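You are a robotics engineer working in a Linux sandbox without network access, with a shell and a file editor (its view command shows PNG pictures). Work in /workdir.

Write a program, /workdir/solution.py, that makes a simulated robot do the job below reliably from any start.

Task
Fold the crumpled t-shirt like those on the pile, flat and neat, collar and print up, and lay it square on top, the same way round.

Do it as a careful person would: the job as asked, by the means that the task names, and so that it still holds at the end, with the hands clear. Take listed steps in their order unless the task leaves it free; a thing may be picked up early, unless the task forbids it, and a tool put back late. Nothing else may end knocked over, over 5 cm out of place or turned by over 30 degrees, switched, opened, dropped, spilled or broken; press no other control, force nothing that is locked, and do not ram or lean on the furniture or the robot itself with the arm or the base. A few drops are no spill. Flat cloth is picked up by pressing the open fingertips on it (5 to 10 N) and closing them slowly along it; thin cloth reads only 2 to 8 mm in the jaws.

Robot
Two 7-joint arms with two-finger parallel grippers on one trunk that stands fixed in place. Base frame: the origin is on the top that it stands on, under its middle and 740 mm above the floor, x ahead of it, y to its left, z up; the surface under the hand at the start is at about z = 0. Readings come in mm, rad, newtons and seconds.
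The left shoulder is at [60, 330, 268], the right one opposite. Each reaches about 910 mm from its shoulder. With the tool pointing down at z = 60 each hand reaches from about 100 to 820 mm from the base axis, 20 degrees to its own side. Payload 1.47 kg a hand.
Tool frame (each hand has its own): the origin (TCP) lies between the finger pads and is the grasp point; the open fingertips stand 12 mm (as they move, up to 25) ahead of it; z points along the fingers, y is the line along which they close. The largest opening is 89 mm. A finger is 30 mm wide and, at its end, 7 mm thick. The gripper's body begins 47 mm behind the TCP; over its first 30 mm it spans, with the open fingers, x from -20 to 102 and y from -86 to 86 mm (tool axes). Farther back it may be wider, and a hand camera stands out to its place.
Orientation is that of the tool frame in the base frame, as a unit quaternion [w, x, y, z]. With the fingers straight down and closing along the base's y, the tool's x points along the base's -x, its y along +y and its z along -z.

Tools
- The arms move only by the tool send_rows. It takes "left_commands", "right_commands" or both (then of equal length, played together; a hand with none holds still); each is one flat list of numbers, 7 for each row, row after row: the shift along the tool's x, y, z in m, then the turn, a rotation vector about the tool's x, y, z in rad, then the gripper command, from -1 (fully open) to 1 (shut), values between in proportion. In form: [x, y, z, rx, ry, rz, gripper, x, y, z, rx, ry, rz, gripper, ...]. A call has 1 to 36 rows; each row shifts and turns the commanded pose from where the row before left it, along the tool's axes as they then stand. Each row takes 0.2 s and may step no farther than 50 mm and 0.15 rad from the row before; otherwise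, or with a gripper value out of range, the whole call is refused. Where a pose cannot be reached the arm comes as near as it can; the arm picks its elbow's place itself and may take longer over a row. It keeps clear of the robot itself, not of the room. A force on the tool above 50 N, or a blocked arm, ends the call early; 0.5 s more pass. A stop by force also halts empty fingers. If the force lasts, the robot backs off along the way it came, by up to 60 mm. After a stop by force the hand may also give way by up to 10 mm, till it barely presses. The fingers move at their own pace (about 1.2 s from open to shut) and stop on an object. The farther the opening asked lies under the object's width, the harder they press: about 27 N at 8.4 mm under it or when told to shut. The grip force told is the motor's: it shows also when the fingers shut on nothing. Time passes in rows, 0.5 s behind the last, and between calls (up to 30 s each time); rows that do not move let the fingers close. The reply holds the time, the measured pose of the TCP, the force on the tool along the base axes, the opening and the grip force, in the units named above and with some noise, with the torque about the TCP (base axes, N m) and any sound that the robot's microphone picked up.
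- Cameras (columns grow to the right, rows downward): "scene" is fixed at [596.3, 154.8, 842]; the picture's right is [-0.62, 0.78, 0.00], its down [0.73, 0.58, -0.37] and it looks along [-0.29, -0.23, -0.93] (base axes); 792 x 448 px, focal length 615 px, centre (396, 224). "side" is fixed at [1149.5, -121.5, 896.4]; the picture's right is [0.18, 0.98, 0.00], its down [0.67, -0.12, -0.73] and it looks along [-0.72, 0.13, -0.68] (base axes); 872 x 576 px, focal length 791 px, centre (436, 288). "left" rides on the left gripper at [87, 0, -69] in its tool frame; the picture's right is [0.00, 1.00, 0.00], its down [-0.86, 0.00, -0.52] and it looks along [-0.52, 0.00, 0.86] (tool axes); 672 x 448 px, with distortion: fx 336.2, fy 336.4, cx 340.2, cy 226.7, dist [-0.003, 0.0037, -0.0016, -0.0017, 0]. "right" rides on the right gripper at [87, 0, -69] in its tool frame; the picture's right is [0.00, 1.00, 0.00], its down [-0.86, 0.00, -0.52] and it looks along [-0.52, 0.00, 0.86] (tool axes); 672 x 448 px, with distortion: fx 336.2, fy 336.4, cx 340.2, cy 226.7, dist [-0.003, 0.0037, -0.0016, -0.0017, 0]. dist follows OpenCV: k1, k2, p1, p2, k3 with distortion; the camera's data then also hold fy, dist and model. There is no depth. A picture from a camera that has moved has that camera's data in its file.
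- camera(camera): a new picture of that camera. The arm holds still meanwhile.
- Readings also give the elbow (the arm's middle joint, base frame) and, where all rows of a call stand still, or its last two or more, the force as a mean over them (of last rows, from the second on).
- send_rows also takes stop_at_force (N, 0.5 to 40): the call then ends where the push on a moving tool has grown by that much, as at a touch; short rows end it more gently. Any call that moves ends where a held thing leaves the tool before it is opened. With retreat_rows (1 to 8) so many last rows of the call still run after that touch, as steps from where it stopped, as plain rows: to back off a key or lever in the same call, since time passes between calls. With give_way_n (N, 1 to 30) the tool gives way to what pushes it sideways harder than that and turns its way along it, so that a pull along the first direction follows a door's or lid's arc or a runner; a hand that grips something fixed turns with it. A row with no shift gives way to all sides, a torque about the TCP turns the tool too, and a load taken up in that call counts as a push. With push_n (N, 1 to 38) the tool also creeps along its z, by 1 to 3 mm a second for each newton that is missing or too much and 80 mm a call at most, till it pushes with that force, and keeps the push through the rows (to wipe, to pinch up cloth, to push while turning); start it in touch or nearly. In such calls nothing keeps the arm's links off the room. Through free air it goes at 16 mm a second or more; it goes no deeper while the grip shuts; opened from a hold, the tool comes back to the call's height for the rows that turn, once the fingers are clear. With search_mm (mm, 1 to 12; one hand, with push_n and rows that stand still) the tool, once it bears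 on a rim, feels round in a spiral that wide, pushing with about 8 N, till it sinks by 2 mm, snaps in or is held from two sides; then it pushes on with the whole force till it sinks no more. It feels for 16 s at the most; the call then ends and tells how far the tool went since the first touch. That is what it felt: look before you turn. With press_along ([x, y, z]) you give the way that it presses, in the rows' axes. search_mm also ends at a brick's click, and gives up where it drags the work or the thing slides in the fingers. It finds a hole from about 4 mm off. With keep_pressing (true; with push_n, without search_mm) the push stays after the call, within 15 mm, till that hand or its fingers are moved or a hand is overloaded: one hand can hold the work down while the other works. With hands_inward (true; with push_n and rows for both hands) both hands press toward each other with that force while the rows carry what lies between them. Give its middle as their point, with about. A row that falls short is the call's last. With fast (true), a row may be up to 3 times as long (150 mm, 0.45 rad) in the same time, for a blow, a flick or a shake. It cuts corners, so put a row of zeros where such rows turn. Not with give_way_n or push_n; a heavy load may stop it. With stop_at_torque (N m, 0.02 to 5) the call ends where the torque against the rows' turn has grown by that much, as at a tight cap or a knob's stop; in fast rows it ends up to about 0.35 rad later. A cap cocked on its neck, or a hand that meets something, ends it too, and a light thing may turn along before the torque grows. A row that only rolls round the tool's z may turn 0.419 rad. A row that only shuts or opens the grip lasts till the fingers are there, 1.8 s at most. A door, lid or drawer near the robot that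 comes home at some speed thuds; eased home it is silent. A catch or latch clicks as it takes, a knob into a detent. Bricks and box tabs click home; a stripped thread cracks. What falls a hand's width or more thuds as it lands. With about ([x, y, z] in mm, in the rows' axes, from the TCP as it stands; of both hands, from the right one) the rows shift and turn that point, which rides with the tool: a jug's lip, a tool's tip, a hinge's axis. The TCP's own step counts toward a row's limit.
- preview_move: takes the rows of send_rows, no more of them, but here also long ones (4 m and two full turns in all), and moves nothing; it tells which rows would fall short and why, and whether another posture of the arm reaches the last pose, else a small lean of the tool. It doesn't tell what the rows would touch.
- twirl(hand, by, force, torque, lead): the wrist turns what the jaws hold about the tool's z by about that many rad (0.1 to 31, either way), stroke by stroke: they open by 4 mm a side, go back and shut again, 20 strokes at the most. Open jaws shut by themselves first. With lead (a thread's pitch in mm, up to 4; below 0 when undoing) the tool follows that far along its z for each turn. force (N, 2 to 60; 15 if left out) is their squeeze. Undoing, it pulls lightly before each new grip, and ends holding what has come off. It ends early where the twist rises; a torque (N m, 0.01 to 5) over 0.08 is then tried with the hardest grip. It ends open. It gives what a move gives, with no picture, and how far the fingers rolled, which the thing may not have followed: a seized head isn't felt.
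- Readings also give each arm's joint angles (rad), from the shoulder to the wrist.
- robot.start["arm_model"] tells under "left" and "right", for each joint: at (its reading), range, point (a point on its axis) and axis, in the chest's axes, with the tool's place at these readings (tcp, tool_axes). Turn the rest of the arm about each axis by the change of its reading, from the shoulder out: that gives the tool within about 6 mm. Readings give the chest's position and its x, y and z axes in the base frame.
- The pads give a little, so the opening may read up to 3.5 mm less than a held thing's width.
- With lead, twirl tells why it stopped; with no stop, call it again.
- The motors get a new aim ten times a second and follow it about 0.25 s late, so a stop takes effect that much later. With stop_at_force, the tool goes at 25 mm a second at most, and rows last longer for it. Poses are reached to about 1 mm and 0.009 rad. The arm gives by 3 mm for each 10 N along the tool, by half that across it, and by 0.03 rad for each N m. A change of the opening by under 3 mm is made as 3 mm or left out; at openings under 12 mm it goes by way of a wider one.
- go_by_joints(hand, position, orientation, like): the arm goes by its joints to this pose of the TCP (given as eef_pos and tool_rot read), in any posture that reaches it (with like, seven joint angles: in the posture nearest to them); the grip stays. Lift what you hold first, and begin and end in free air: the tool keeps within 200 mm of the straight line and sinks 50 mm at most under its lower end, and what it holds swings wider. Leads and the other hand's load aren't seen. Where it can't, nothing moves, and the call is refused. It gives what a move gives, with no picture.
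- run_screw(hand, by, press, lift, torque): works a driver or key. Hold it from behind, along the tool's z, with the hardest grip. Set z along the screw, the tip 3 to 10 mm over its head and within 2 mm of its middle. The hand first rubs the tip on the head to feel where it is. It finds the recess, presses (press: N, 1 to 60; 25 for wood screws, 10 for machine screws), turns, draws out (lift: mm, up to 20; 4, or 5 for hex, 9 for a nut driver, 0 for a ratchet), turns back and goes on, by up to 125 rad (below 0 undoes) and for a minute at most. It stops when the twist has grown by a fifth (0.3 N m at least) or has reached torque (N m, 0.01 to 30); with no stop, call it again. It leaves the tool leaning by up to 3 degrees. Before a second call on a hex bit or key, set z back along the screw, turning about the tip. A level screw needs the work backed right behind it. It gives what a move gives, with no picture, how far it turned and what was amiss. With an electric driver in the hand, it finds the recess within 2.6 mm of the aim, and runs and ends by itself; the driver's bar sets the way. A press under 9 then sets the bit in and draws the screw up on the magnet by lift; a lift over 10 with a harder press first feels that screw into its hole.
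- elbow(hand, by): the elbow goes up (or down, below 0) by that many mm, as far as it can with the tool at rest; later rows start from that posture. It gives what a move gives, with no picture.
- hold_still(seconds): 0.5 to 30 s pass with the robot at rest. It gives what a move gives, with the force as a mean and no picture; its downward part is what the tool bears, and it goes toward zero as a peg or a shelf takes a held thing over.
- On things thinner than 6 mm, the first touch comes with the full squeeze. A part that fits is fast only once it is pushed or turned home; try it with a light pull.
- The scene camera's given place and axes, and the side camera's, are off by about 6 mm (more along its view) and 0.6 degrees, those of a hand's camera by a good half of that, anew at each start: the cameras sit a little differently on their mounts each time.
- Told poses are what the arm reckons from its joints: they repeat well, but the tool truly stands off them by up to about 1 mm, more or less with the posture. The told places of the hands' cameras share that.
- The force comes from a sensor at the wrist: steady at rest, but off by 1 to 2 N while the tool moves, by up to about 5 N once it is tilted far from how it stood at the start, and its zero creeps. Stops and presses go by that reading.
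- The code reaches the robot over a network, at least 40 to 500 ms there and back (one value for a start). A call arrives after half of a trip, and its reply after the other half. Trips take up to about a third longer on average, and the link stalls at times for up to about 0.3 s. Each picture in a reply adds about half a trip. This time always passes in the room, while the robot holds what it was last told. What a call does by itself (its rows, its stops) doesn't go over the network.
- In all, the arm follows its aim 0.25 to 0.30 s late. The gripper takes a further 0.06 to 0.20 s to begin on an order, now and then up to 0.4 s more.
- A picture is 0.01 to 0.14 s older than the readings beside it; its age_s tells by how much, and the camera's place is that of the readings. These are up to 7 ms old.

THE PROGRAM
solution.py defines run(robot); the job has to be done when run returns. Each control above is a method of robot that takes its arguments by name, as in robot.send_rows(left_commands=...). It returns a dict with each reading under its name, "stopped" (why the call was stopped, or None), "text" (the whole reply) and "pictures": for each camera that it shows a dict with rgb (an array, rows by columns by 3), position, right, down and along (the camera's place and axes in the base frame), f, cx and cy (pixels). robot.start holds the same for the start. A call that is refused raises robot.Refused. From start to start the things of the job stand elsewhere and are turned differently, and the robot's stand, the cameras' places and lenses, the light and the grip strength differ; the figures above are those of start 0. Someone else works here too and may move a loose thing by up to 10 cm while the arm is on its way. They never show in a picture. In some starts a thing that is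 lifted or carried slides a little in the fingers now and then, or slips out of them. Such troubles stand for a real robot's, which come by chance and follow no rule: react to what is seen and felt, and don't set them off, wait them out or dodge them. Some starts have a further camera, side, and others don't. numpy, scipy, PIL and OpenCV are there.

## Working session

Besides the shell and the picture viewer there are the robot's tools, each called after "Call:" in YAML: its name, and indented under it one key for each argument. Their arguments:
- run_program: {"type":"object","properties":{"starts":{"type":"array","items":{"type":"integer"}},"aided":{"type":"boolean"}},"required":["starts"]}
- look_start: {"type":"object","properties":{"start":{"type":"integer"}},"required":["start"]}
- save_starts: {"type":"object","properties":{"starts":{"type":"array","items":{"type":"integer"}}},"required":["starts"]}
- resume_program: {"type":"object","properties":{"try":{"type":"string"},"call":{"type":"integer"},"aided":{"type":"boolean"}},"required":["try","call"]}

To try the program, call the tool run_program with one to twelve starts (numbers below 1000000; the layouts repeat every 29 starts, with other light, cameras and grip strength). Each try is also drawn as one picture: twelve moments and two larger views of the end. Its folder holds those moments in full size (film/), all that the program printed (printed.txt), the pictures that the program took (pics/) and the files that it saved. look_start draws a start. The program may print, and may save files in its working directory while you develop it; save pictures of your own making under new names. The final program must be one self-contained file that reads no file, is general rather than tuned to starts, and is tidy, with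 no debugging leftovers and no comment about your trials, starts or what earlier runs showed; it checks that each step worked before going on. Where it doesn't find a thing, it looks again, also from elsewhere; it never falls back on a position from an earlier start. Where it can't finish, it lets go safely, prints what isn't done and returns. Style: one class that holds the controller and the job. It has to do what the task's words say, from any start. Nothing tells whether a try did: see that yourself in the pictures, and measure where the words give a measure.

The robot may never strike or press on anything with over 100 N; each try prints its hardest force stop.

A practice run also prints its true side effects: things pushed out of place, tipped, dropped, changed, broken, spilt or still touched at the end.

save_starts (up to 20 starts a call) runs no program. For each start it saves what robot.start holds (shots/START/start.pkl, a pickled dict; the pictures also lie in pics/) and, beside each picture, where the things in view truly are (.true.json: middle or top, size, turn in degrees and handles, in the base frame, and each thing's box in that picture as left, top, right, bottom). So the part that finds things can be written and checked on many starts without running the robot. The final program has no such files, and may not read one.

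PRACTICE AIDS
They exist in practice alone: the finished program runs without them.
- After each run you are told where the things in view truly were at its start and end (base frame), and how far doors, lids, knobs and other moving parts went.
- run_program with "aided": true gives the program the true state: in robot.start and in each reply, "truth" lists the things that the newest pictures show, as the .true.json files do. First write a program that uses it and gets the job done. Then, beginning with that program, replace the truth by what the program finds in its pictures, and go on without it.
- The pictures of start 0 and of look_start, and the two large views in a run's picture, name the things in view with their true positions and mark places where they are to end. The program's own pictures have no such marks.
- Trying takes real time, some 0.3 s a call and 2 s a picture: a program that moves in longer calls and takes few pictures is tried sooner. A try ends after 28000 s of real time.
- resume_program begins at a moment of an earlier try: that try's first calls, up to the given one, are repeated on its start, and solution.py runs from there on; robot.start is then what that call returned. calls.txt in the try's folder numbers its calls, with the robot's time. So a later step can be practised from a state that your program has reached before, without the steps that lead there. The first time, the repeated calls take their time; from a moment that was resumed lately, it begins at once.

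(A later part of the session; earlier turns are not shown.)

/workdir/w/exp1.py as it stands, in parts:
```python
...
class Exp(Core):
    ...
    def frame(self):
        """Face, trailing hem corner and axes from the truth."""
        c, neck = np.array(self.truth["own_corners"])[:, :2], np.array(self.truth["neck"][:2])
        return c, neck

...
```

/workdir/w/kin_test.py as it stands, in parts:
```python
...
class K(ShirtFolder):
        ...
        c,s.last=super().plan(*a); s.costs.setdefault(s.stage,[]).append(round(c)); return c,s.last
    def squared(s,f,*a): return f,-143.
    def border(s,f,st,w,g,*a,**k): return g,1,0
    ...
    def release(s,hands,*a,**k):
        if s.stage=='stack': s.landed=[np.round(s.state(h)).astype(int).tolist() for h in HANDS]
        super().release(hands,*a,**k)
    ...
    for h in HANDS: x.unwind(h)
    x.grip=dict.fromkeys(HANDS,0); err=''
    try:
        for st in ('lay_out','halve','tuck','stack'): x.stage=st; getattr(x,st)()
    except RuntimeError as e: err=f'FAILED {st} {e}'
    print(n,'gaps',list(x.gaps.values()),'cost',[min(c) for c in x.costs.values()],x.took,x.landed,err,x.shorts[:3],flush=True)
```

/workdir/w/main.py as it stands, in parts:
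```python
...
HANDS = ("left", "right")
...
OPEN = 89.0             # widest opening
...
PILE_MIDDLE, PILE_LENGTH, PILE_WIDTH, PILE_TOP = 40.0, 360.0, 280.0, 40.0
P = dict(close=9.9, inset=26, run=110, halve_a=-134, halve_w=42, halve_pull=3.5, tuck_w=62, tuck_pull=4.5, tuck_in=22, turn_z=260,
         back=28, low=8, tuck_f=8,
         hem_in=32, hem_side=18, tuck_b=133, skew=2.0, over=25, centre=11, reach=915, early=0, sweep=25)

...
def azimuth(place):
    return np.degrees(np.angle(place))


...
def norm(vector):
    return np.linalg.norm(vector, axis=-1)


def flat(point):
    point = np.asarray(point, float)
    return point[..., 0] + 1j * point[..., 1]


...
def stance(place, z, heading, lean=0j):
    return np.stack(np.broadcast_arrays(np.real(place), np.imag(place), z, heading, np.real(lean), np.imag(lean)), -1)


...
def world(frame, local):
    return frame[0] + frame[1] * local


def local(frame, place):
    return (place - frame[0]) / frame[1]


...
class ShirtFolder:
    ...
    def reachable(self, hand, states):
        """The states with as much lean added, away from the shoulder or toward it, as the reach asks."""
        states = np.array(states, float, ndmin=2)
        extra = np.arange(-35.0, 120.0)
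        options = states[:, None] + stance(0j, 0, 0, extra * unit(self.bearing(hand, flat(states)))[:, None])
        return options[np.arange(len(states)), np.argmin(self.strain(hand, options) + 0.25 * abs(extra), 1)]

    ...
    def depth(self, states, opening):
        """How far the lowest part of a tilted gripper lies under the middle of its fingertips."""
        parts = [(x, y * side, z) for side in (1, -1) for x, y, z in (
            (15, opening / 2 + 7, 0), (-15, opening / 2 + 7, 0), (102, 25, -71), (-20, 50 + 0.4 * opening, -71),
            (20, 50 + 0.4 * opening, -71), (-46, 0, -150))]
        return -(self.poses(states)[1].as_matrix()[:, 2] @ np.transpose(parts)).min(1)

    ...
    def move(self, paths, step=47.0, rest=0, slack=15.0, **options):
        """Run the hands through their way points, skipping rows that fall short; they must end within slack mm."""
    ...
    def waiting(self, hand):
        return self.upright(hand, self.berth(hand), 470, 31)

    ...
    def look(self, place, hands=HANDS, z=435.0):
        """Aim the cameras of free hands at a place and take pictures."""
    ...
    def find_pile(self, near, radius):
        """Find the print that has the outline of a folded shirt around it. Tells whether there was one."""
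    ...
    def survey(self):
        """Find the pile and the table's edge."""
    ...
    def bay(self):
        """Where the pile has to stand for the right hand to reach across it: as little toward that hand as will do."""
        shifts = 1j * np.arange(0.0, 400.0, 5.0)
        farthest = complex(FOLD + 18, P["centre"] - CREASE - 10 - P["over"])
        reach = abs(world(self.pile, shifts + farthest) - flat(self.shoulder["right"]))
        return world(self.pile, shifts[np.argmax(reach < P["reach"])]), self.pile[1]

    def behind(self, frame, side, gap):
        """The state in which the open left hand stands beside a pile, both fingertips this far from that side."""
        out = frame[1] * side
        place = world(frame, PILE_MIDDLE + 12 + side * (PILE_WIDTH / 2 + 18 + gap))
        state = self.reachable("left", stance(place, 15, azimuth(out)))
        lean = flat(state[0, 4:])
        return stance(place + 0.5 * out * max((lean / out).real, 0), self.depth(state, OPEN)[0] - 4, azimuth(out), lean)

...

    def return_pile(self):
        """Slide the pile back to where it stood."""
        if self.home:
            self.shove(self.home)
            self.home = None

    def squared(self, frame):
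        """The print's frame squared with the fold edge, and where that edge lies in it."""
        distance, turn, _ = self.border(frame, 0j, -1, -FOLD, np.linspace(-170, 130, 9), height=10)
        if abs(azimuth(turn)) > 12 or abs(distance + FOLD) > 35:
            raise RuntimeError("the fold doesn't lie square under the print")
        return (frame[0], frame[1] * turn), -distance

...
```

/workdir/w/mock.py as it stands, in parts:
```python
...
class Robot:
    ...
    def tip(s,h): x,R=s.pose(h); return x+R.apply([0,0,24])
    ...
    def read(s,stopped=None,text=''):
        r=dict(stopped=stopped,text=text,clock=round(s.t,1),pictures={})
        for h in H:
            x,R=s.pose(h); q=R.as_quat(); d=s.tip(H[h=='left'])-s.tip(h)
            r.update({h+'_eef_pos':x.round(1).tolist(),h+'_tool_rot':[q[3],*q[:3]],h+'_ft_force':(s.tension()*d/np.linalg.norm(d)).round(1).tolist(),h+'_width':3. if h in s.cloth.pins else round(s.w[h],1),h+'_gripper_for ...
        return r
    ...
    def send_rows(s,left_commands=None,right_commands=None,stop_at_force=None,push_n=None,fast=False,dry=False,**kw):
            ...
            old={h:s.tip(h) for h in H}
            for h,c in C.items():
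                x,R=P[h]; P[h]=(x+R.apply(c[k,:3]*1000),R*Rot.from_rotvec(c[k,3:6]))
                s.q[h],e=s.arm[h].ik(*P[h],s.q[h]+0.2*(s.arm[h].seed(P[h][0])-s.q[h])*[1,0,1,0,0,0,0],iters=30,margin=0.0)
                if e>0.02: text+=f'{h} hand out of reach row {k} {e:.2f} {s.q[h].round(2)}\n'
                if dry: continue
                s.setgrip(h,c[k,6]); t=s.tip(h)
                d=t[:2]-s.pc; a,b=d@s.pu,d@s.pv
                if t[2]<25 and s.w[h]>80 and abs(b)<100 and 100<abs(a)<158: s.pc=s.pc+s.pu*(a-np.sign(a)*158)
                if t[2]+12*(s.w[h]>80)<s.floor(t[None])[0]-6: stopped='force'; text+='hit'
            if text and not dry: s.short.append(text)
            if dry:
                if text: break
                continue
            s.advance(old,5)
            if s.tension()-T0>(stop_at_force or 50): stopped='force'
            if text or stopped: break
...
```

View /workdir/runs/019_start14/film.png

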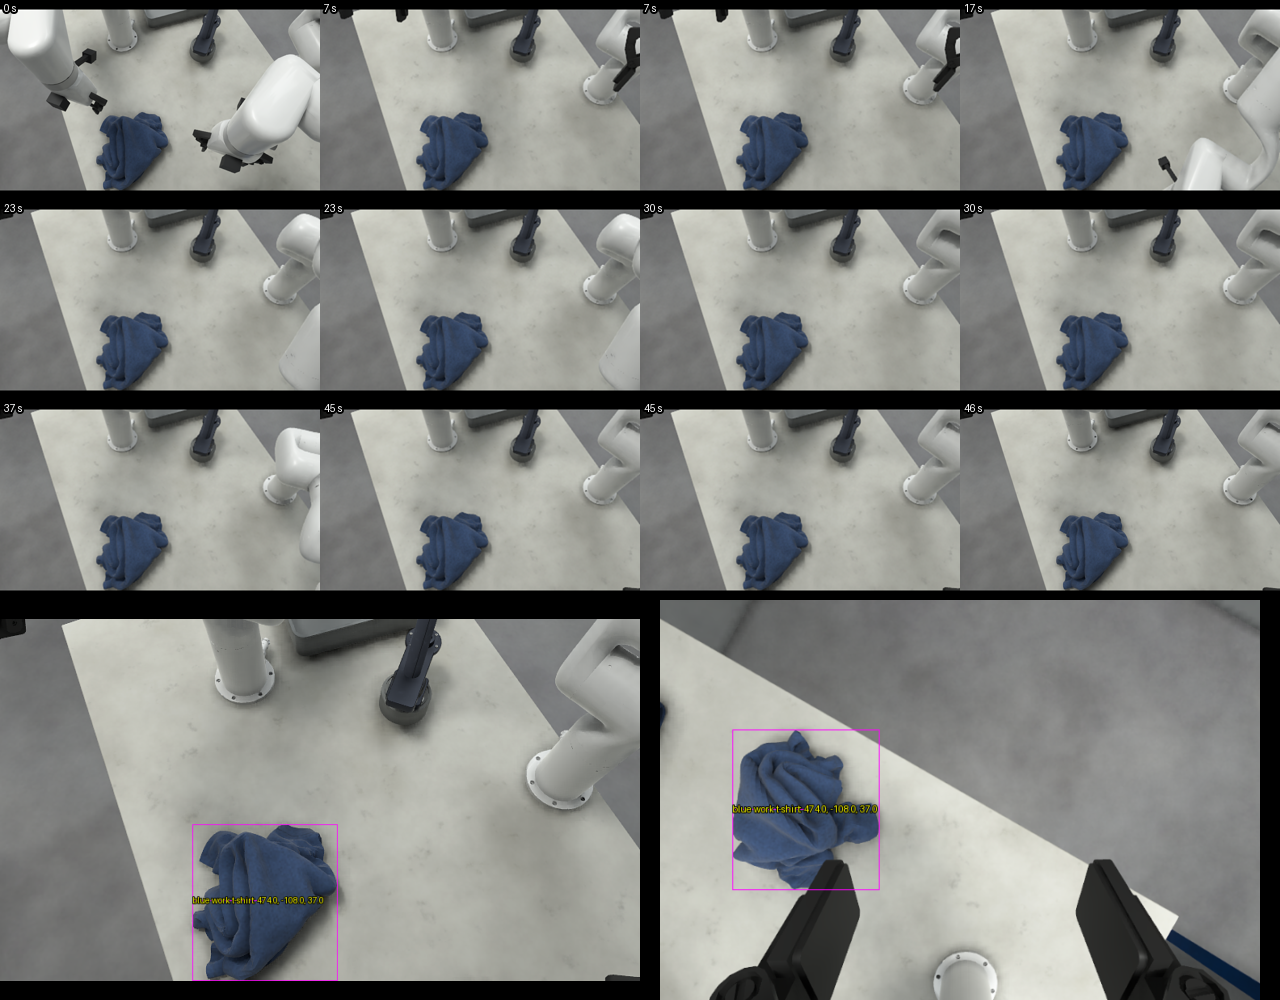

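```bash
cd /workdir/w; python3 - <<'P'
m=open('main.py').read()
a=m.index("    def behind(self"); b=m.index("    def return_pile(self")
m=m[:a]+'''    def beside(self, frame, side, gap):
        """The state in which the left hand stands on the table this far from a side of the pile."""
        out = frame[1] * side
        place = world(frame, PILE_MIDDLE + side * (PILE_WIDTH / 2 + 18 + gap))
        state = self.reachable("left", stance(place, 10, azimuth(out)))
        lean, z = flat(state[0, 4:]), self.depth(state, self.grip["left"])[0] + (5 if self.grip["left"] < OPEN else -5)
        return stance(place + 0.5 * out * max((lean / out).real, 0), z, azimuth(out), lean)

    def shove(self, goal):
        """Slide the pile sideways toward this frame with the left hand's fingertips.

        Both tips have to meet the lowest shirt. Open, they keep the pile from turning; a hand that has to lean
        holds them together instead, and goes only a part of the way."""
        side = -1j * np.sign(local(self.pile, goal[0]).imag)
        self.grip["left"] = OPEN
        lean = norm(self.beside(self.pile, side, 25)[4:])
        if lean > 5:
            self.grip["left"], way = 16, goal[0] - self.pile[0]
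            goal = self.pile[0] + way * min(1, (40 + 4.5 * lean) / abs(way)), goal[1]
        start, end, clear = self.beside(self.pile, side, 25), self.beside(goal, side, 0), self.beside(goal, side, 25)
        self.move({"left": [start + stance(0j, rise, 0) for rise in (160, 62)], "right": [self.waiting("right")]}, slack=40)
        self.move({"left": [start]}, stop_at_force=8)
        if self.tip("left")[2] > start[2] + 7:
            raise RuntimeError("the fingers don't get down beside the pile")
        self.move({"left": [end]}, step=25)
        self.pile = goal
        self.move({"left": [clear, clear + stance(0j, 130, 0)]}, slack=40)

    def draw_pile(self):
        """Slide the pile as far toward the right hand as that needs to reach across it."""
        for _ in range(4):
            self.look(world(self.pile, PILE_MIDDLE), ["left"])
            if not self.find_pile(self.pile[0], 160):
                self.survey()
            if abs(self.bay()[0] - self.pile[0]) < 16:
                return
            self.home = self.home or self.pile
            self.shove(self.bay())
        raise RuntimeError("the pile doesn't come within reach")

'''+m[b:]
m=m.replace("reach=915","reach=908")
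open('main.py','w').write(m)
k=open('mock.py').read()
k=k.replace("if t[2]<25 and s.w[h]>80 and abs(b)<100","if t[2]<25 and h=='left' and s.w[h] in (89.,) + tuple(w for w in [s.w[h]] if 15<w<17) and abs(b)<100")
open('mock.py','w').write(k)
t=open('kin_test.py').read()
t=t.replace("def squared(s,f,*a): return f,-143.","def squared(s,f,*a): return f,-140.")
t=t.replace("if s.stage=='stack': s.landed","if s.stage=='tuck': s.landed")
t=t.replace("('lay_out','halve','tuck','stack')","('draw_pile','lay_out','halve','draw_pile','tuck','return_pile')[1-int(P['early']):]")
t=t.replace("x.grip=dict.fromkeys(HANDS,0); err=''","err=''").replace("x.stage=st; getattr(x,st)()","x.stage=st; x.grip=dict.fromkeys(HANDS,0) if st=='lay_out' else x.grip; getattr(x,st)()")
t=t.replace("x.took,x.landed","getattr(x,'took',0),x.landed")
open('kin_test.py','w').write(t)
P
seq 0 28 | OMP_NUM_THREADS=1 OPENBLAS_NUM_THREADS=1 xargs -P 2 -n 5 python3 kin_test.py | sort -s -n | sed 's/, /,/g' | cut -c1-260
```

```text
0 gaps [231,40,105,31,17] cost [8,4] ([[-146,0,0],[34,-12,-8]],34) [[381,69,60,2,0,10],[665,79,62,182,2,12]]  []
1 gaps [95,209,295,126,135] cost [237,165] ([[40,0,0],[40,0,0]],40) [[278,420,61,125,-9,3],[442,186,67,125,23,16]]  []
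2 gaps [257,154,180,40,62] cost [11,4] ([[-166,0,0],[14,-8,-2]],14) [[416,119,67,-34,16,23],[652,-41,67,146,16,23]]  []
3 gaps [252,185,226,99,135] cost [12,3] ([[18,0,0],[18,0,0]],18) [[408,338,66,118,17,13],[542,86,68,118,25,13]]  []
4 gaps [261,223,261,102,130] cost [29,8] ([[20,0,0],[20,0,0]],20) [[340,251,67,139,15,22],[555,64,67,139,18,21]]  []
5 gaps [269,179,215,99,133] cost [27,4] ([[18,0,0],[18,0,0]],18) [[398,232,67,132,21,19],[589,20,67,132,21,19]]  []
6 gaps [188,216,287,104,131] cost [53,17] ([[20,0,0],[20,0,0]],20) [[373,283,67,129,16,19],[552,61,68,129,22,18]]  []
7 gaps [138,206,290,104,124] cost [105,78] ([[22,0,0],[22,0,0]],22) [[325,286,67,136,8,22],[530,88,68,136,19,20]]  []
8 gaps [272,185,224,99,136] cost [20,3] ([[18,0,0],[18,0,0]],18) [[416,297,67,121,22,15],[563,52,68,121,24,14]]  []
9 gaps [267,157,185,42,60] cost [12,8] ([[-164,0,0],[16,-8,-2]],16) [[423,102,67,-33,15,23],[662,-53,67,147,15,23]]  []
10 gaps [189,217,252,50,66] cost [73,46] ([[-162,0,0],[18,0,0]],18) [[353,172,67,-29,14,24],[603,33,67,151,14,24]]  []
11 gaps [206,223,276,54,72] cost [19,27] ([[-160,0,0],[20,0,0]],20) [[341,243,67,-40,17,22],[560,60,67,140,18,21]]  []
12 gaps [174,208,244,55,64] cost [54,85] ([[-160,0,0],[20,0,0]],20) [[272,269,69,-32,3,27],[514,117,67,148,15,24]]  []
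13 gaps [231,180,223,53,65] cost [8,1] ([[-168,0,0],[12,0,0]],12) [[221,224,68,-14,6,28],[498,155,67,166,7,27]]  []
14 gaps [267,154,180,86,134] cost [13,2] ([[14,0,0],[14,-8,-2]],14) [[390,238,67,132,21,19],[581,26,67,132,21,19]]  []
15 gaps [246,223,260,102,131] cost [17,6] ([[20,0,0],[20,0,0]],20) [[372,275,67,130,16,19],[555,56,68,130,21,18]]  []
16 gaps [240,223,259,102,132] cost [13,7] ([[20,0,0],[20,0,0]],20) [[398,212,67,134,20,19],[596,7,67,134,20,19]]  []
17   LOW return_pile shove return_pile 8 3 / 28 [[407,36,149,-11,0,0],[624,-15,203,152,12,3]]
17 gaps [213,28,99,33,8] cost [8,4] ([[-148,0,0],[32,-13,-8]],32) [[385,67,56,4,0,0],[669,87,60,184,8,6]]  []
18 gaps [272,241,175,132] cost [20,1] ([[34,0,0],[34,0,0]],34) [[510,-96,67,97,28,3],[544,-379,67,97,28,3]]  []
19 gaps [256,228,262,98] cost [126,40] ([[20,0,0],[20,0,0]],20) [[285,291,67,135,-1,23],[486,90,68,135,20,20]]  []
20 gaps [248,229,264,91] cost [323,154] ([[22,0,0],[22,0,0]],22) [[248,275,69,138,-2,27],[459,84,68,138,19,21]]  []
21 gaps [258,154,177,40,65] cost [27,4] ([[-166,0,0],[14,-8,-2]],14) [[408,136,67,-36,16,23],[639,-32,67,144,16,23]]  []
22 gaps [209,225,263,53,70] cost [40,33] ([[-160,0,0],[20,0,0]],20) [[360,208,67,-38,17,22],[585,32,67,142,17,22]]  []
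23 gaps [231,169,204,47,58] cost [7,1] ([[-170,0,0],[10,0,0]],10) [[292,169,67,-13,6,27],[570,104,67,167,6,27]]  []
24 gaps [258,154,179,86,130] cost [22,3] ([[14,0,0],[14,-8,-2]],14) [[412,184,67,132,20,20],[614,-18,67,135,20,20]]  []
25 gaps [219,28,97,51,48] cost [8,3] ([[-146,0,0],[34,-12,-8]],34) [[334,123,67,-9,4,28],[616,79,67,171,4,28]]  []
26 gaps [219,164,203,54,58] cost [7,1] ([[-166,0,0],[14,0,0]],14) [[250,184,67,-8,4,28],[532,145,67,172,4,28]]  []
27 gaps [231,139,165,40,50] cost [12,12] ([[-166,0,0],[14,-8,-2]],14) [[431,63,67,-26,12,25],[687,-62,67,154,12,25]]  []
28 gaps [267,157,184,88,134] cost [14,2] ([[16,0,0],[16,-8,-2]],16) [[384,264,67,130,20,18],[567,46,67,130,21,18]]  []
```

```bash
cd /workdir/w; cat var.py; cat build.sh mk.sh; wc -l main.py dev.py
```

```text
KEY = {0: 596, 1: 342, 2: 458, 3: 722, 4: 419, 5: 586, 6: 533, 7: 372, 8: 610, 9: 188, 10: 456, 11: 441, 12: 319, 13: 218, 14: 593, 16: 520, 17: 663, 18: 165, 19: 469,
       20: 470, 21: 573, 22: 616, 23: 557, 24: 414, 25: 647, 26: 623, 27: 608, 28: 532, 29: 558, 42: 549, 46: 556, 52: 590, 58: 655, 81: 572}
VARIANTS = {}
def vary(starts, **k):
    for n in starts: VARIANTS.setdefault(KEY[n], {}).update(k)
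P["limit"] = 300
PATIENCE = 110
def MAIN(x):
    x.survey(); x.stage = "test"
    if P.get("away"):
        x.look(world(x.pile, PILE_MIDDLE), ["left"]); x.find_pile(x.pile[0], 160); home = x.pile
        x.shove((world(home, -1j * P["away"]), home[1])); x.look(world(x.pile, PILE_MIDDLE), ["left"]); x.find_pile(x.pile[0], 160); x.snap("away")
        x.shove(home); x.look(world(x.pile, PILE_MIDDLE), ["left"]); x.find_pile(x.pile[0], 160); x.snap("back")
    elif P.get("press"):
        x.look(world(x.pile, PILE_MIDDLE), ["left"]); x.find_pile(x.pile[0], 160)
        s = x.upright("left", world(x.pile, PILE_MIDDLE), 38)
        x.move({"left": [s + stance(0j, 80, 0), s], "right": [x.waiting("right")]})
        x.fingers(["left"], [OPEN] * 5, push_n=P["press"])
        x.move({"left": [x.state("left") + stance(100j * x.pile[1], 0, 0)]}, step=20, push_n=P["press"], slack=60)
        x.move({"left": [x.state("left") + stance(0j, 100, 0)]})
        x.look(world(x.pile, PILE_MIDDLE), ["left"]); x.find_pile(x.pile[0], 160); x.snap("end")
    else:
        x.draw_pile()

vary([23, 21, 14], away=110)
vary([17], press=6)
#!/bin/bash
cd /workdir/w; python3 - <<'P'
m=open('main.py').read(); m=m[:m.rindex('def run(robot)')]
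open('../solution.py','w').write(m+open('dev.py').read()+open('var.py').read())
P
#!/bin/bash
cd /workdir/w; ./build.sh
echo "$@" | tr ' ' '\n' | OMP_NUM_THREADS=1 OPENBLAS_NUM_THREADS=1 xargs -P 2 -I{} sh -c 'python3 mock.py ../solution.py {} 2>&1 | grep -v "^variant" | tr "\n" " " | cut -c1-700; echo'
 1008 main.py
  147 dev.py
 1155 total
```

```bash
cd /workdir/w; sed -n 1,420p main.py
```

```text
"""Fold the crumpled t-shirt and lay it on the pile.

The shirt is opened by its lowest tips, laid out by its hem, halved, tucked to the pile's width and carried over.
Each of these is a pinch with both hands, a taut hang and a drape.

Places in the plane are complex numbers x + iy in mm. A frame is (origin, unit direction); a shirt's frame starts on
the orange line of its print and points to the collar. A hand's state is [x, y, z, heading, lean x, lean y]: where
its fingertips are, and how it is rolled and tilted, in degrees.
"""
import cv2
import numpy as np
from scipy import ndimage
from scipy.spatial.transform import Rotation

HANDS = ("left", "right")
UP = np.array([0.0, 0.0, 1.0])
TIP = 24.0              # fingertips ahead of the TCP
OPEN = 89.0             # widest opening
PATIENCE = 900.0        # seconds after which no new attempt is begun

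# The shirt in its own frame.
COLLAR, SHOULDER, FOLD, HEM = 225.0, 187.0, -135.0, -460.0
SIDE, SLEEVE = 230.0, 365.0
CREASE = 139.0          # from the middle to where a side is turned under

# The pile in the frame of its top shirt.
PILE_MIDDLE, PILE_LENGTH, PILE_WIDTH, PILE_TOP = 40.0, 360.0, 280.0, 40.0

P = dict(close=9.9, inset=26, run=110, halve_a=-134, halve_w=42, halve_pull=3.5, tuck_w=62, tuck_pull=4.5, tuck_in=22, turn_z=260,
         back=28, low=8, tuck_f=8,
         hem_in=32, hem_side=18, tuck_b=133, skew=2.0, over=25, centre=11, reach=908, early=0, sweep=25)


def unit(angle):
    return np.exp(1j * np.radians(angle))


def azimuth(place):
    return np.degrees(np.angle(place))


def wrap(angle):
    return (angle + 180.0) % 360.0 - 180.0


def norm(vector):
    return np.linalg.norm(vector, axis=-1)


def flat(point):
    point = np.asarray(point, float)
    return point[..., 0] + 1j * point[..., 1]


def solid(place, z):
    return np.stack(np.broadcast_arrays(np.real(place), np.imag(place), z), -1)


def stance(place, z, heading, lean=0j):
    return np.stack(np.broadcast_arrays(np.real(place), np.imag(place), z, heading, np.real(lean), np.imag(lean)), -1)


def patch(x0, x1, y0, y1, step):
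    """A grid of places."""
    return np.arange(x0, x1 + 1e-6, step)[:, None] + 1j * np.arange(y0, y1 + 1e-6, step)


def world(frame, local):
    return frame[0] + frame[1] * local


def local(frame, place):
    return (place - frame[0]) / frame[1]


def excess(amount):
    """A cost that is nil below zero and grows ever faster above."""
    return np.maximum(amount, 0) ** 2 / 40


def other(hand):
    return HANDS[hand == "left"]


class ShirtFolder:
    """The controller and the job. A step that doesn't work raises RuntimeError."""

    def __init__(self, robot):
        self.robot = robot
        self.now = robot.start
        self.grip = dict.fromkeys(HANDS, OPEN)
        chest = np.array(robot.start["chest axes"], float).T
        models = robot.start["arm_model"]
        self.shoulder = {h: chest @ models[h]["point"][0] + robot.start["chest position"] for h in HANDS}
        self.sense = {h: np.sign(models[h]["axis"][0][2]) for h in HANDS}
        self.white, self.views = {}, []
        self.pile = None        # frame of the pile's top shirt
        self.home = None        # frame from which the pile was drawn in, as long as it is away
        self.brink = None       # frame on the table's far edge, pointing outward
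        self.middle = None      # the middle of the free part of the table
        self.shirt = None       # frame in which the shirt was last laid

    def call(self, name, **arguments):
        try:
            reply = getattr(self.robot, name)(**arguments)
        except self.robot.Refused as refusal:
            raise RuntimeError(f"{name} was refused: {refusal}") from None
        if "left_eef_pos" in reply:
            self.now = reply
        return reply

    # ------------------------------------------------------------------ the arms' geometry

    def axes(self, hand):
        w, x, y, z = self.now[hand + "_tool_rot"]
        return Rotation.from_quat([x, y, z, w])

    def tip(self, hand):
        return np.array(self.now[hand + "_eef_pos"], float) + self.axes(hand).apply(TIP * UP)

    def width(self, hand):
        return self.now[hand + "_width"]

    def holds(self, hand):
        return self.grip[hand] == 0 and self.width(hand) > 0.8

    def bearing(self, hand, place):
        return azimuth(place - flat(self.shoulder[hand]))

    def state(self, hand):
        axes, tip = self.axes(hand), self.tip(hand)
        z = axes.apply(UP)
        lean = unit(azimuth(flat(z))) * np.degrees(np.arccos(np.clip(-z[2], -1, 1)))
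        heading = azimuth(flat((self.tilt(lean).inv() * axes).apply([1, 0, 0])))
        bearing = self.bearing(hand, flat(tip))
        return stance(flat(tip), tip[2], bearing + wrap(heading - bearing), lean)

    @staticmethod
    def tilt(lean):
        return Rotation.from_rotvec(solid(-1j * lean, 0), degrees=True)

    def poses(self, states):
        """The TCP's positions and rotations."""
        roll = Rotation.from_euler("zx", np.c_[-states[:, 3], np.full(len(states), 180)], degrees=True)
        axes = self.tilt(flat(states[:, 4:])) * roll
        return states[:, :3] - axes.apply(TIP * UP), axes

    def wrist(self, hand, states):
        """Where the wrist joint and the flange are."""
        lean = flat(states[..., 4:]) * np.pi / 180
        z = solid(lean * np.sinc(abs(lean) / np.pi), -np.cos(abs(lean)))
        flange = states[..., :3] - (247 + TIP) * z
        offset = np.cross(z, solid(unit(self.bearing(hand, flat(states[..., :3] - 100 * z)) + 90), 0))
        return flange - 76 * offset / np.maximum(norm(offset), 1e-6)[..., None], flange

    def strain(self, hand, states):
        """By how many mm the wrist is outside the shell in which the arm moves freely."""
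        d = self.wrist(hand, states)[0] - self.shoulder[hand]
        return (np.maximum(norm(d) - 622, 0) + np.maximum(205 - norm(d), 0)
                + np.maximum(np.minimum(150 - abs(flat(d)), 260 - d[..., 2]), 0))

    def reachable(self, hand, states):
        """The states with as much lean added, away from the shoulder or toward it, as the reach asks."""
        states = np.array(states, float, ndmin=2)
        extra = np.arange(-35.0, 120.0)
        options = states[:, None] + stance(0j, 0, 0, extra * unit(self.bearing(hand, flat(states)))[:, None])
        return options[np.arange(len(states)), np.argmin(self.strain(hand, options) + 0.25 * abs(extra), 1)]

    def body(self, hand, states, elbow=None):
        """Centres and radii of spheres that cover the arm; the last four are the gripper."""
        tcp, axes = self.poses(states)
        wrist, flange = self.wrist(hand, states)
        shoulder = np.broadcast_to(self.shoulder[hand], wrist.shape)
        if elbow is None:
            d = wrist - shoulder
            reach = np.minimum(norm(d), 648)
            bend = np.arccos(np.clip((298 ** 2 + reach ** 2 - 351 ** 2) / (2 * 298 * reach), -1, 1))
            pitch = np.arctan2(d[:, 2], abs(flat(d))) + bend
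            elbow = shoulder + 298 * solid(unit(azimuth(flat(d))) * np.cos(pitch), np.sin(pitch))
        links = ((shoulder * [1, 1, 0.1], shoulder, 4, 66), (shoulder, elbow, 5, 68), (elbow, wrist, 6, 58),
                 (flange, flange + (tcp - flange) * 0.62, 4, 46))
        spheres = [(a + (b - a) * t, radius) for a, b, count, radius in links for t in np.linspace(0, 1, count)]
        spheres += [(tcp + axes.apply(point), 31) for point in ((0, 45, -55), (0, -45, -55), (76, 0, -70), (0, 0, 0))]
        return np.stack([centre for centre, _ in spheres], 1), np.array([radius for _, radius in spheres])

    def gap(self, left, right):
        """The gap between the arms for each pair of states."""
        (a, ra), (b, rb) = self.body("left", left), self.body("right", right)
        return (norm(a[:, :, None] - b[:, None]) - ra[:, None] - rb).min((1, 2))

    def clearance(self, left, right):
        """The gap between the arms, or between one of them and the mast, whichever is less."""
        gap = self.gap(left, right)
        for centres, radii in (self.body("left", left), self.body("right", right)):
            gap = np.minimum(gap, (abs(flat(centres)) - radii - np.where(centres[..., 2] < 130, 35, 0)).min(1))
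        return gap

    def depth(self, states, opening):
        """How far the lowest part of a tilted gripper lies under the middle of its fingertips."""
        parts = [(x, y * side, z) for side in (1, -1) for x, y, z in (
            (15, opening / 2 + 7, 0), (-15, opening / 2 + 7, 0), (102, 25, -71), (-20, 50 + 0.4 * opening, -71),
            (20, 50 + 0.4 * opening, -71), (-46, 0, -150))]
        return -(self.poses(states)[1].as_matrix()[:, 2] @ np.transpose(parts)).min(1)

    # ------------------------------------------------------------------ motion

    def tracks(self, paths, step):
        """Cut the hands' paths through their way points into rows that they run together."""
        last = {h: self.state(h) for h in paths}
        tracks = {h: [] for h in paths}
        for k in range(max(map(len, paths.values()))):
            dense, effort = {}, 1e-6
            for h, path in paths.items():
                goal = np.array(path[min(k, len(path) - 1)], float)
                bearing = self.bearing(h, flat(goal))
                goal[3] = bearing + wrap(goal[3] - bearing)
                dense[h] = self.reachable(h, np.linspace(last[h], goal, 41))
                dense[h][0] = tracks[h][-1][-1] if k else last[h]
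                last[h] = goal
                tcp, axes = self.poses(dense[h])
                turns = (axes[:-1].inv() * axes[1:]).magnitude()
                effort = np.maximum(effort, np.maximum(norm(np.diff(tcp, axis=0)) / step, turns / 0.14))
            effort = np.r_[0, np.cumsum(effort)]
            marks = np.linspace(0, effort[-1], int(np.ceil(effort[-1])) + 1)[1:]
            for h in paths:
                tracks[h].append(np.stack([np.interp(marks, effort, column) for column in dense[h].T], 1))
        return {h: np.vstack(parts) for h, parts in tracks.items()}

    def rows(self, hand, track):
        here, turned, rows = np.array(self.now[hand + "_eef_pos"], float), self.axes(hand), []
        tcp, axes = self.poses(track)
        for k in range(len(track)):
            shift, turn = turned.inv().apply(tcp[k] - here), (turned.inv() * axes[k]).as_rotvec()
            shift, turn = shift * min(1, 49.8 / (norm(shift) + 1e-9)), turn * min(1, 0.149 / (norm(turn) + 1e-9))
            rows += [*shift / 1000, *turn, 1 - 2 * self.grip[hand] / OPEN]
            here, turned = here + turned.apply(shift), turned * Rotation.from_rotvec(turn)
        return [float(value) for value in rows]

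    def move(self, paths, step=47.0, rest=0, slack=15.0, **options):
        """Run the hands through their way points, skipping rows that fall short; they must end within slack mm."""
        tracks = {h: np.vstack([t] + [t[-1]] * rest) for h, t in self.tracks(paths, step).items()}
        gaps = self.gap(*np.broadcast_arrays(*(tracks.get(h, self.state(h)[None]) for h in HANDS)))
        if gaps.min() < min(gaps[0], 0) - 15:
            raise RuntimeError("the arms would meet")
        for _ in range(10):
            part = {h: track[:35] for h, track in tracks.items()}
            reply = self.call("send_rows", **{h + "_commands": self.rows(h, t) for h, t in part.items()}, **options)
            for h in HANDS:
                if self.grip[h] == 0 and not self.holds(h):
                    self.grip[h] = 60
                    raise RuntimeError(f"the cloth left the {h} hand")
            if reply["stopped"]:
                if "stop_at_force" in options:
                    return
                raise RuntimeError("a move was stopped: " + reply["stopped"])
            misses = np.max([norm((t - self.state(h)) * [1, 1, 1, 2, 2, 2]) for h, t in part.items()], 0)
            done = len(misses) if misses[-1] < 10 else np.argmin(misses) + 2
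            if done >= len(next(iter(tracks.values()))):
                break
            tracks = {h: track[done:] for h, track in tracks.items()}
        if max(norm(self.tip(h) - track[-1, :3]) for h, track in tracks.items()) > slack:
            raise RuntimeError("a hand fell short of its goal")

    def fingers(self, hands, openings, **options):
        """Set the fingers to one opening after the other, with the hands at rest."""
        rows = [float(value) for opening in openings for value in (0, 0, 0, 0, 0, 0, 1 - 2 * opening / OPEN)]
        self.grip.update(dict.fromkeys(hands, openings[-1]))
        self.call("send_rows", **{h + "_commands": rows for h in hands}, **options)

    def unwind(self, hand):
        """Go by the joints to a lookout in front of the shoulder, with the elbow up and the wrist unwound."""
        goal = self.upright(hand, flat(self.shoulder[hand]) + 345 * unit(-17 if hand == "left" else 17), 520, 36)
        tcp, axes = self.poses(goal[None])
        like = np.array([np.radians(goal[3]) * self.sense[hand], 0, 0, 1.7, 0, 1, 0])
        self.call("go_by_joints", hand=hand, position=tcp[0].tolist(),
                  orientation=np.roll(axes.as_quat()[0], 1).tolist(), like=like.tolist())

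    def wound(self, hand):
        joints = self.now[hand + "_joint angles"]
        return abs(joints[2]) > 1.1 or abs(joints[4]) > 1.5

    def upright(self, hand, place, z, lean=0.0):
        """The state with the wrist unwound and the fingers tilted away from the shoulder."""
        bearing = self.bearing(hand, place)
        return stance(place, z, bearing, lean * unit(bearing))

    def berth(self, hand):
        """Where a hand waits."""
        return flat(self.shoulder[hand]) + 330 * unit(15 if hand == "left" else -15)

    def waiting(self, hand):
        return self.upright(hand, self.berth(hand), 470, 31)

    def pair(self):
        """The middle between the hands, the azimuth from the right to the left one and their distance."""
        left, right = flat(self.tip("left")), flat(self.tip("right"))
        return (left + right) / 2, 90 + wrap(azimuth(left - right) - 90), abs(left - right)

    @staticmethod
    def apart(places, distance):
        """The shifts that bring the hands from these places to at least this distance from each other."""
        middle = np.mean(list(places.values()))
        return {h: unit(azimuth(place - middle)) * max(distance / 2 - abs(place - middle), 0) * (len(places) - 1)
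                for h, place in places.items()}

    def splay(self, angle, span):
        """The leans of both hands that keep their bodies and cameras apart when their holds are close."""
        inward = np.array([-1, 1])
        facing = inward * unit(np.array([self.state(h)[3] for h in HANDS]) - self.pair()[1]).real
        return inward * unit(angle) * np.clip((210 - span) / 3, 0, 28) * (0.65 + 0.35 * facing)

    def carry(self, ways, **options):
        """Move both hands as one, through (middle, azimuth, distance, z, lean); the last two may be given per hand."""
        last = [*self.pair(), np.array([self.tip(h)[2] for h in HANDS]), ways[0][4]]
        twist = {h: self.state(h)[3] - last[1] for h in HANDS}
        paths = {h: [] for h in HANDS}
        for way in ways:
            count = int(abs(way[1] - last[1]) // 18) + 1
            for t in np.linspace(0, 1, count + 1)[1:]:
                middle, angle, span, heights, leans = (a + (b - a) * t for a, b in zip(last, way))
                for h, side, z, lean in np.broadcast(HANDS, (0.5, -0.5), heights, leans + self.splay(angle, span)):
                    place = middle + unit(angle) * span * side
                    bearing = self.bearing(h, place)
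                    paths[h].append(stance(place, z, bearing + np.clip(angle + twist[h] - bearing, -155, 155), lean))
            last = way
        self.move(paths, **options)

    # ------------------------------------------------------------------ pinching

    def stances(self, hand, place, floor, ridge, goal, turn):
        """Costs and states for pinching up a ridge of this azimuth, which is then turned and brought to the goal."""
        heading, skew, lean = (grid.ravel() for grid in np.meshgrid(
            [ridge, ridge + 180], [0, -20, 20, -40, 40], [-15, -8, 0, 10, 20, 30, 38, 45, 52]))
        bearing = self.bearing(hand, place)
        heading = bearing + wrap(heading + skew - bearing)
        states = stance(place, floor, heading, lean * unit(heading))
        roll = np.maximum(abs(heading - bearing), abs(heading + turn - self.bearing(hand, goal)))
        cost = P["skew"] * abs(skew) + abs(lean) + 3 * self.strain(hand, states) + 0.1 * roll + 4 * np.maximum(roll - 150, 0)
        arrival = self.reachable(hand, stance(goal, PILE_TOP, heading + turn))
        return cost + np.maximum(self.depth(arrival, 34) - 20, 0), states

    def pinch(self, places, ridge, goals=None, opening=42.0, force=7.0, thickness=6.0):
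        """Press the open fingertips on the cloth at these places and close them along it."""
        goals = goals or places
        turn = 0.0
        if len(places) == 2:
            turn = np.diff([wrap(azimuth(p["left"] - p["right"]) - 90) for p in (places, goals)])[0]
        costs, states = {}, {}
        for h in HANDS:
            costs[h], states[h] = np.zeros(1), self.state(h)[None]
            if h in places:
                floor = PILE_TOP * (self.on_pile(places[h]) > -25)
                cost, options = self.stances(h, places[h], floor, ridge[h] if isinstance(ridge, dict) else ridge, goals[h], turn)
                if len(places) == 2:
                    cost -= 15 * (unit(options[:, 3]) / unit(azimuth(places[h] - places[other(h)]))).real
                best = np.argsort(cost)[:24]
                costs[h], states[h] = cost[best], options[best]
        i, j = np.indices((len(costs["left"]), len(costs["right"]))).reshape(2, -1)
        gap = self.clearance(states["left"][i], states["right"][j])
        k = np.argmin(costs["left"][i] + costs["right"][j] + 0.3 * np.maximum(90 - gap, 0) + 5 * np.maximum(25 - gap, 0))
        todo = {h: states[h][index[k]] for h, index in zip(HANDS, (i, j)) if h in places}
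        for attempt in range(3):
            wide = min(opening + 14 * attempt, OPEN)
            self.grip.update(dict.fromkeys(todo, wide))
            shifts = self.apart({h: places[h] for h in todo}, 250)
            self.move({h: [state + stance(shift, thickness + self.depth(state[None], wide)[0] + rise, 0)
                           for shift, rise in ((shifts[h], 65), (0j, 10))] for h, state in todo.items()})
            closing = [wide] * 5 + list(np.linspace(wide, 12, 1 + int((wide - 12) / P["close"]))[1:]) + [0]
            if len(todo) == 2 and all(norm(state[4:]) < 12 for state in todo.values()):
                self.fingers(todo, closing, push_n=force + attempt)
            else:
                for h in todo:
                    self.fingers([h], closing, push_n=force + attempt, press_along=self.axes(h).inv().apply(-UP).tolist())
            todo = {h: state for h, state in todo.items() if not self.holds(h)}
            if not todo:
                return
        raise RuntimeError("a pinch stays empty")

    def release(self, hands, sweep=0j, opening=34.0):
        """Let go, brush the pinched ridge over by sweep, and rise."""
        self.fingers(hands, [opening])
        ends = {h: self.state(h) + stance(sweep, 2, 0) for h in hands}
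        shifts = self.apart({h: flat(end) for h, end in ends.items()}, 230)
        self.move({h: [end, end + stance(0.1 * sweep, 30, 0), end * [1, 1, 1, 1, 0.6, 0.6] + stance(shifts[h], 90, 0)]
                   for h, end in ends.items()}, slack=80)

    def stretch(self, limit, pull):
        """Draw the hands apart until the cloth between them is taut."""
        middle, angle, _ = self.pair()
        self.carry([(middle, angle, limit, self.tip("left")[2], 0j)], step=25, stop_at_force=pull, slack=80)
        return self.pair()[2]

    # ------------------------------------------------------------------ seeing

    @staticmethod
    def project(picture, points):
        """Columns, rows and depths of points in a picture."""
        d = points - np.asarray(picture["position"])
        depth = np.maximum(d @ np.asarray(picture["along"]), 1e-3)
        x, y = (np.clip(d @ np.asarray(picture[axis]) / depth, -3, 3) for axis in ("right", "down"))
        k1, k2, p1, p2, k3 = picture.get("dist", (0,) * 5)
        r2 = np.minimum(x * x + y * y, 4)
        s = 1 + k1 * r2 + k2 * r2 ** 2 + k3 * r2 ** 3
        x, y = x * s + 2 * p1 * x * y + p2 * (r2 + 2 * x * x), y * s + p1 * (r2 + 2 * y * y) + 2 * p2 * x * y
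        return x * picture["f"] + picture["cx"], y * picture.get("fy", picture["f"]) + picture["cy"], depth

    def study(self, hand, picture):
        """Add layers to a hand's picture: which pixels are not hidden by the robot, and which are cloth."""
        rgb = cv2.GaussianBlur(picture["rgb"].astype(np.float32), (0, 0), 0.7)
        grey = rgb.mean(2)
        rgb /= self.white.setdefault(hand, np.median(rgb[grey >= 0.75 * np.percentile(grey, 98)], 0))
        red, blue = rgb[..., 0], rgb[..., 2]
        hidden = ((rgb.max(2) < 0.42) & (blue < 1.35 * red + 0.02)).astype(np.uint8)
        hidden[:int(0.58 * len(rgb))] = 0
        hidden = cv2.dilate(cv2.morphologyEx(hidden, cv2.MORPH_OPEN, np.ones((5, 5))), np.ones((11, 11)))
        cloth = ndimage.binary_fill_holes(ndimage.binary_opening(blue > 1.45 * red + 0.02, np.ones((2, 2))))
        robot = np.zeros_like(hidden)
        for h in HANDS:
            centres, radii = self.body(h, self.state(h)[None], np.array([self.now[h + "_elbow"]], float))
            count = len(radii) - 8 * (h == hand)
```

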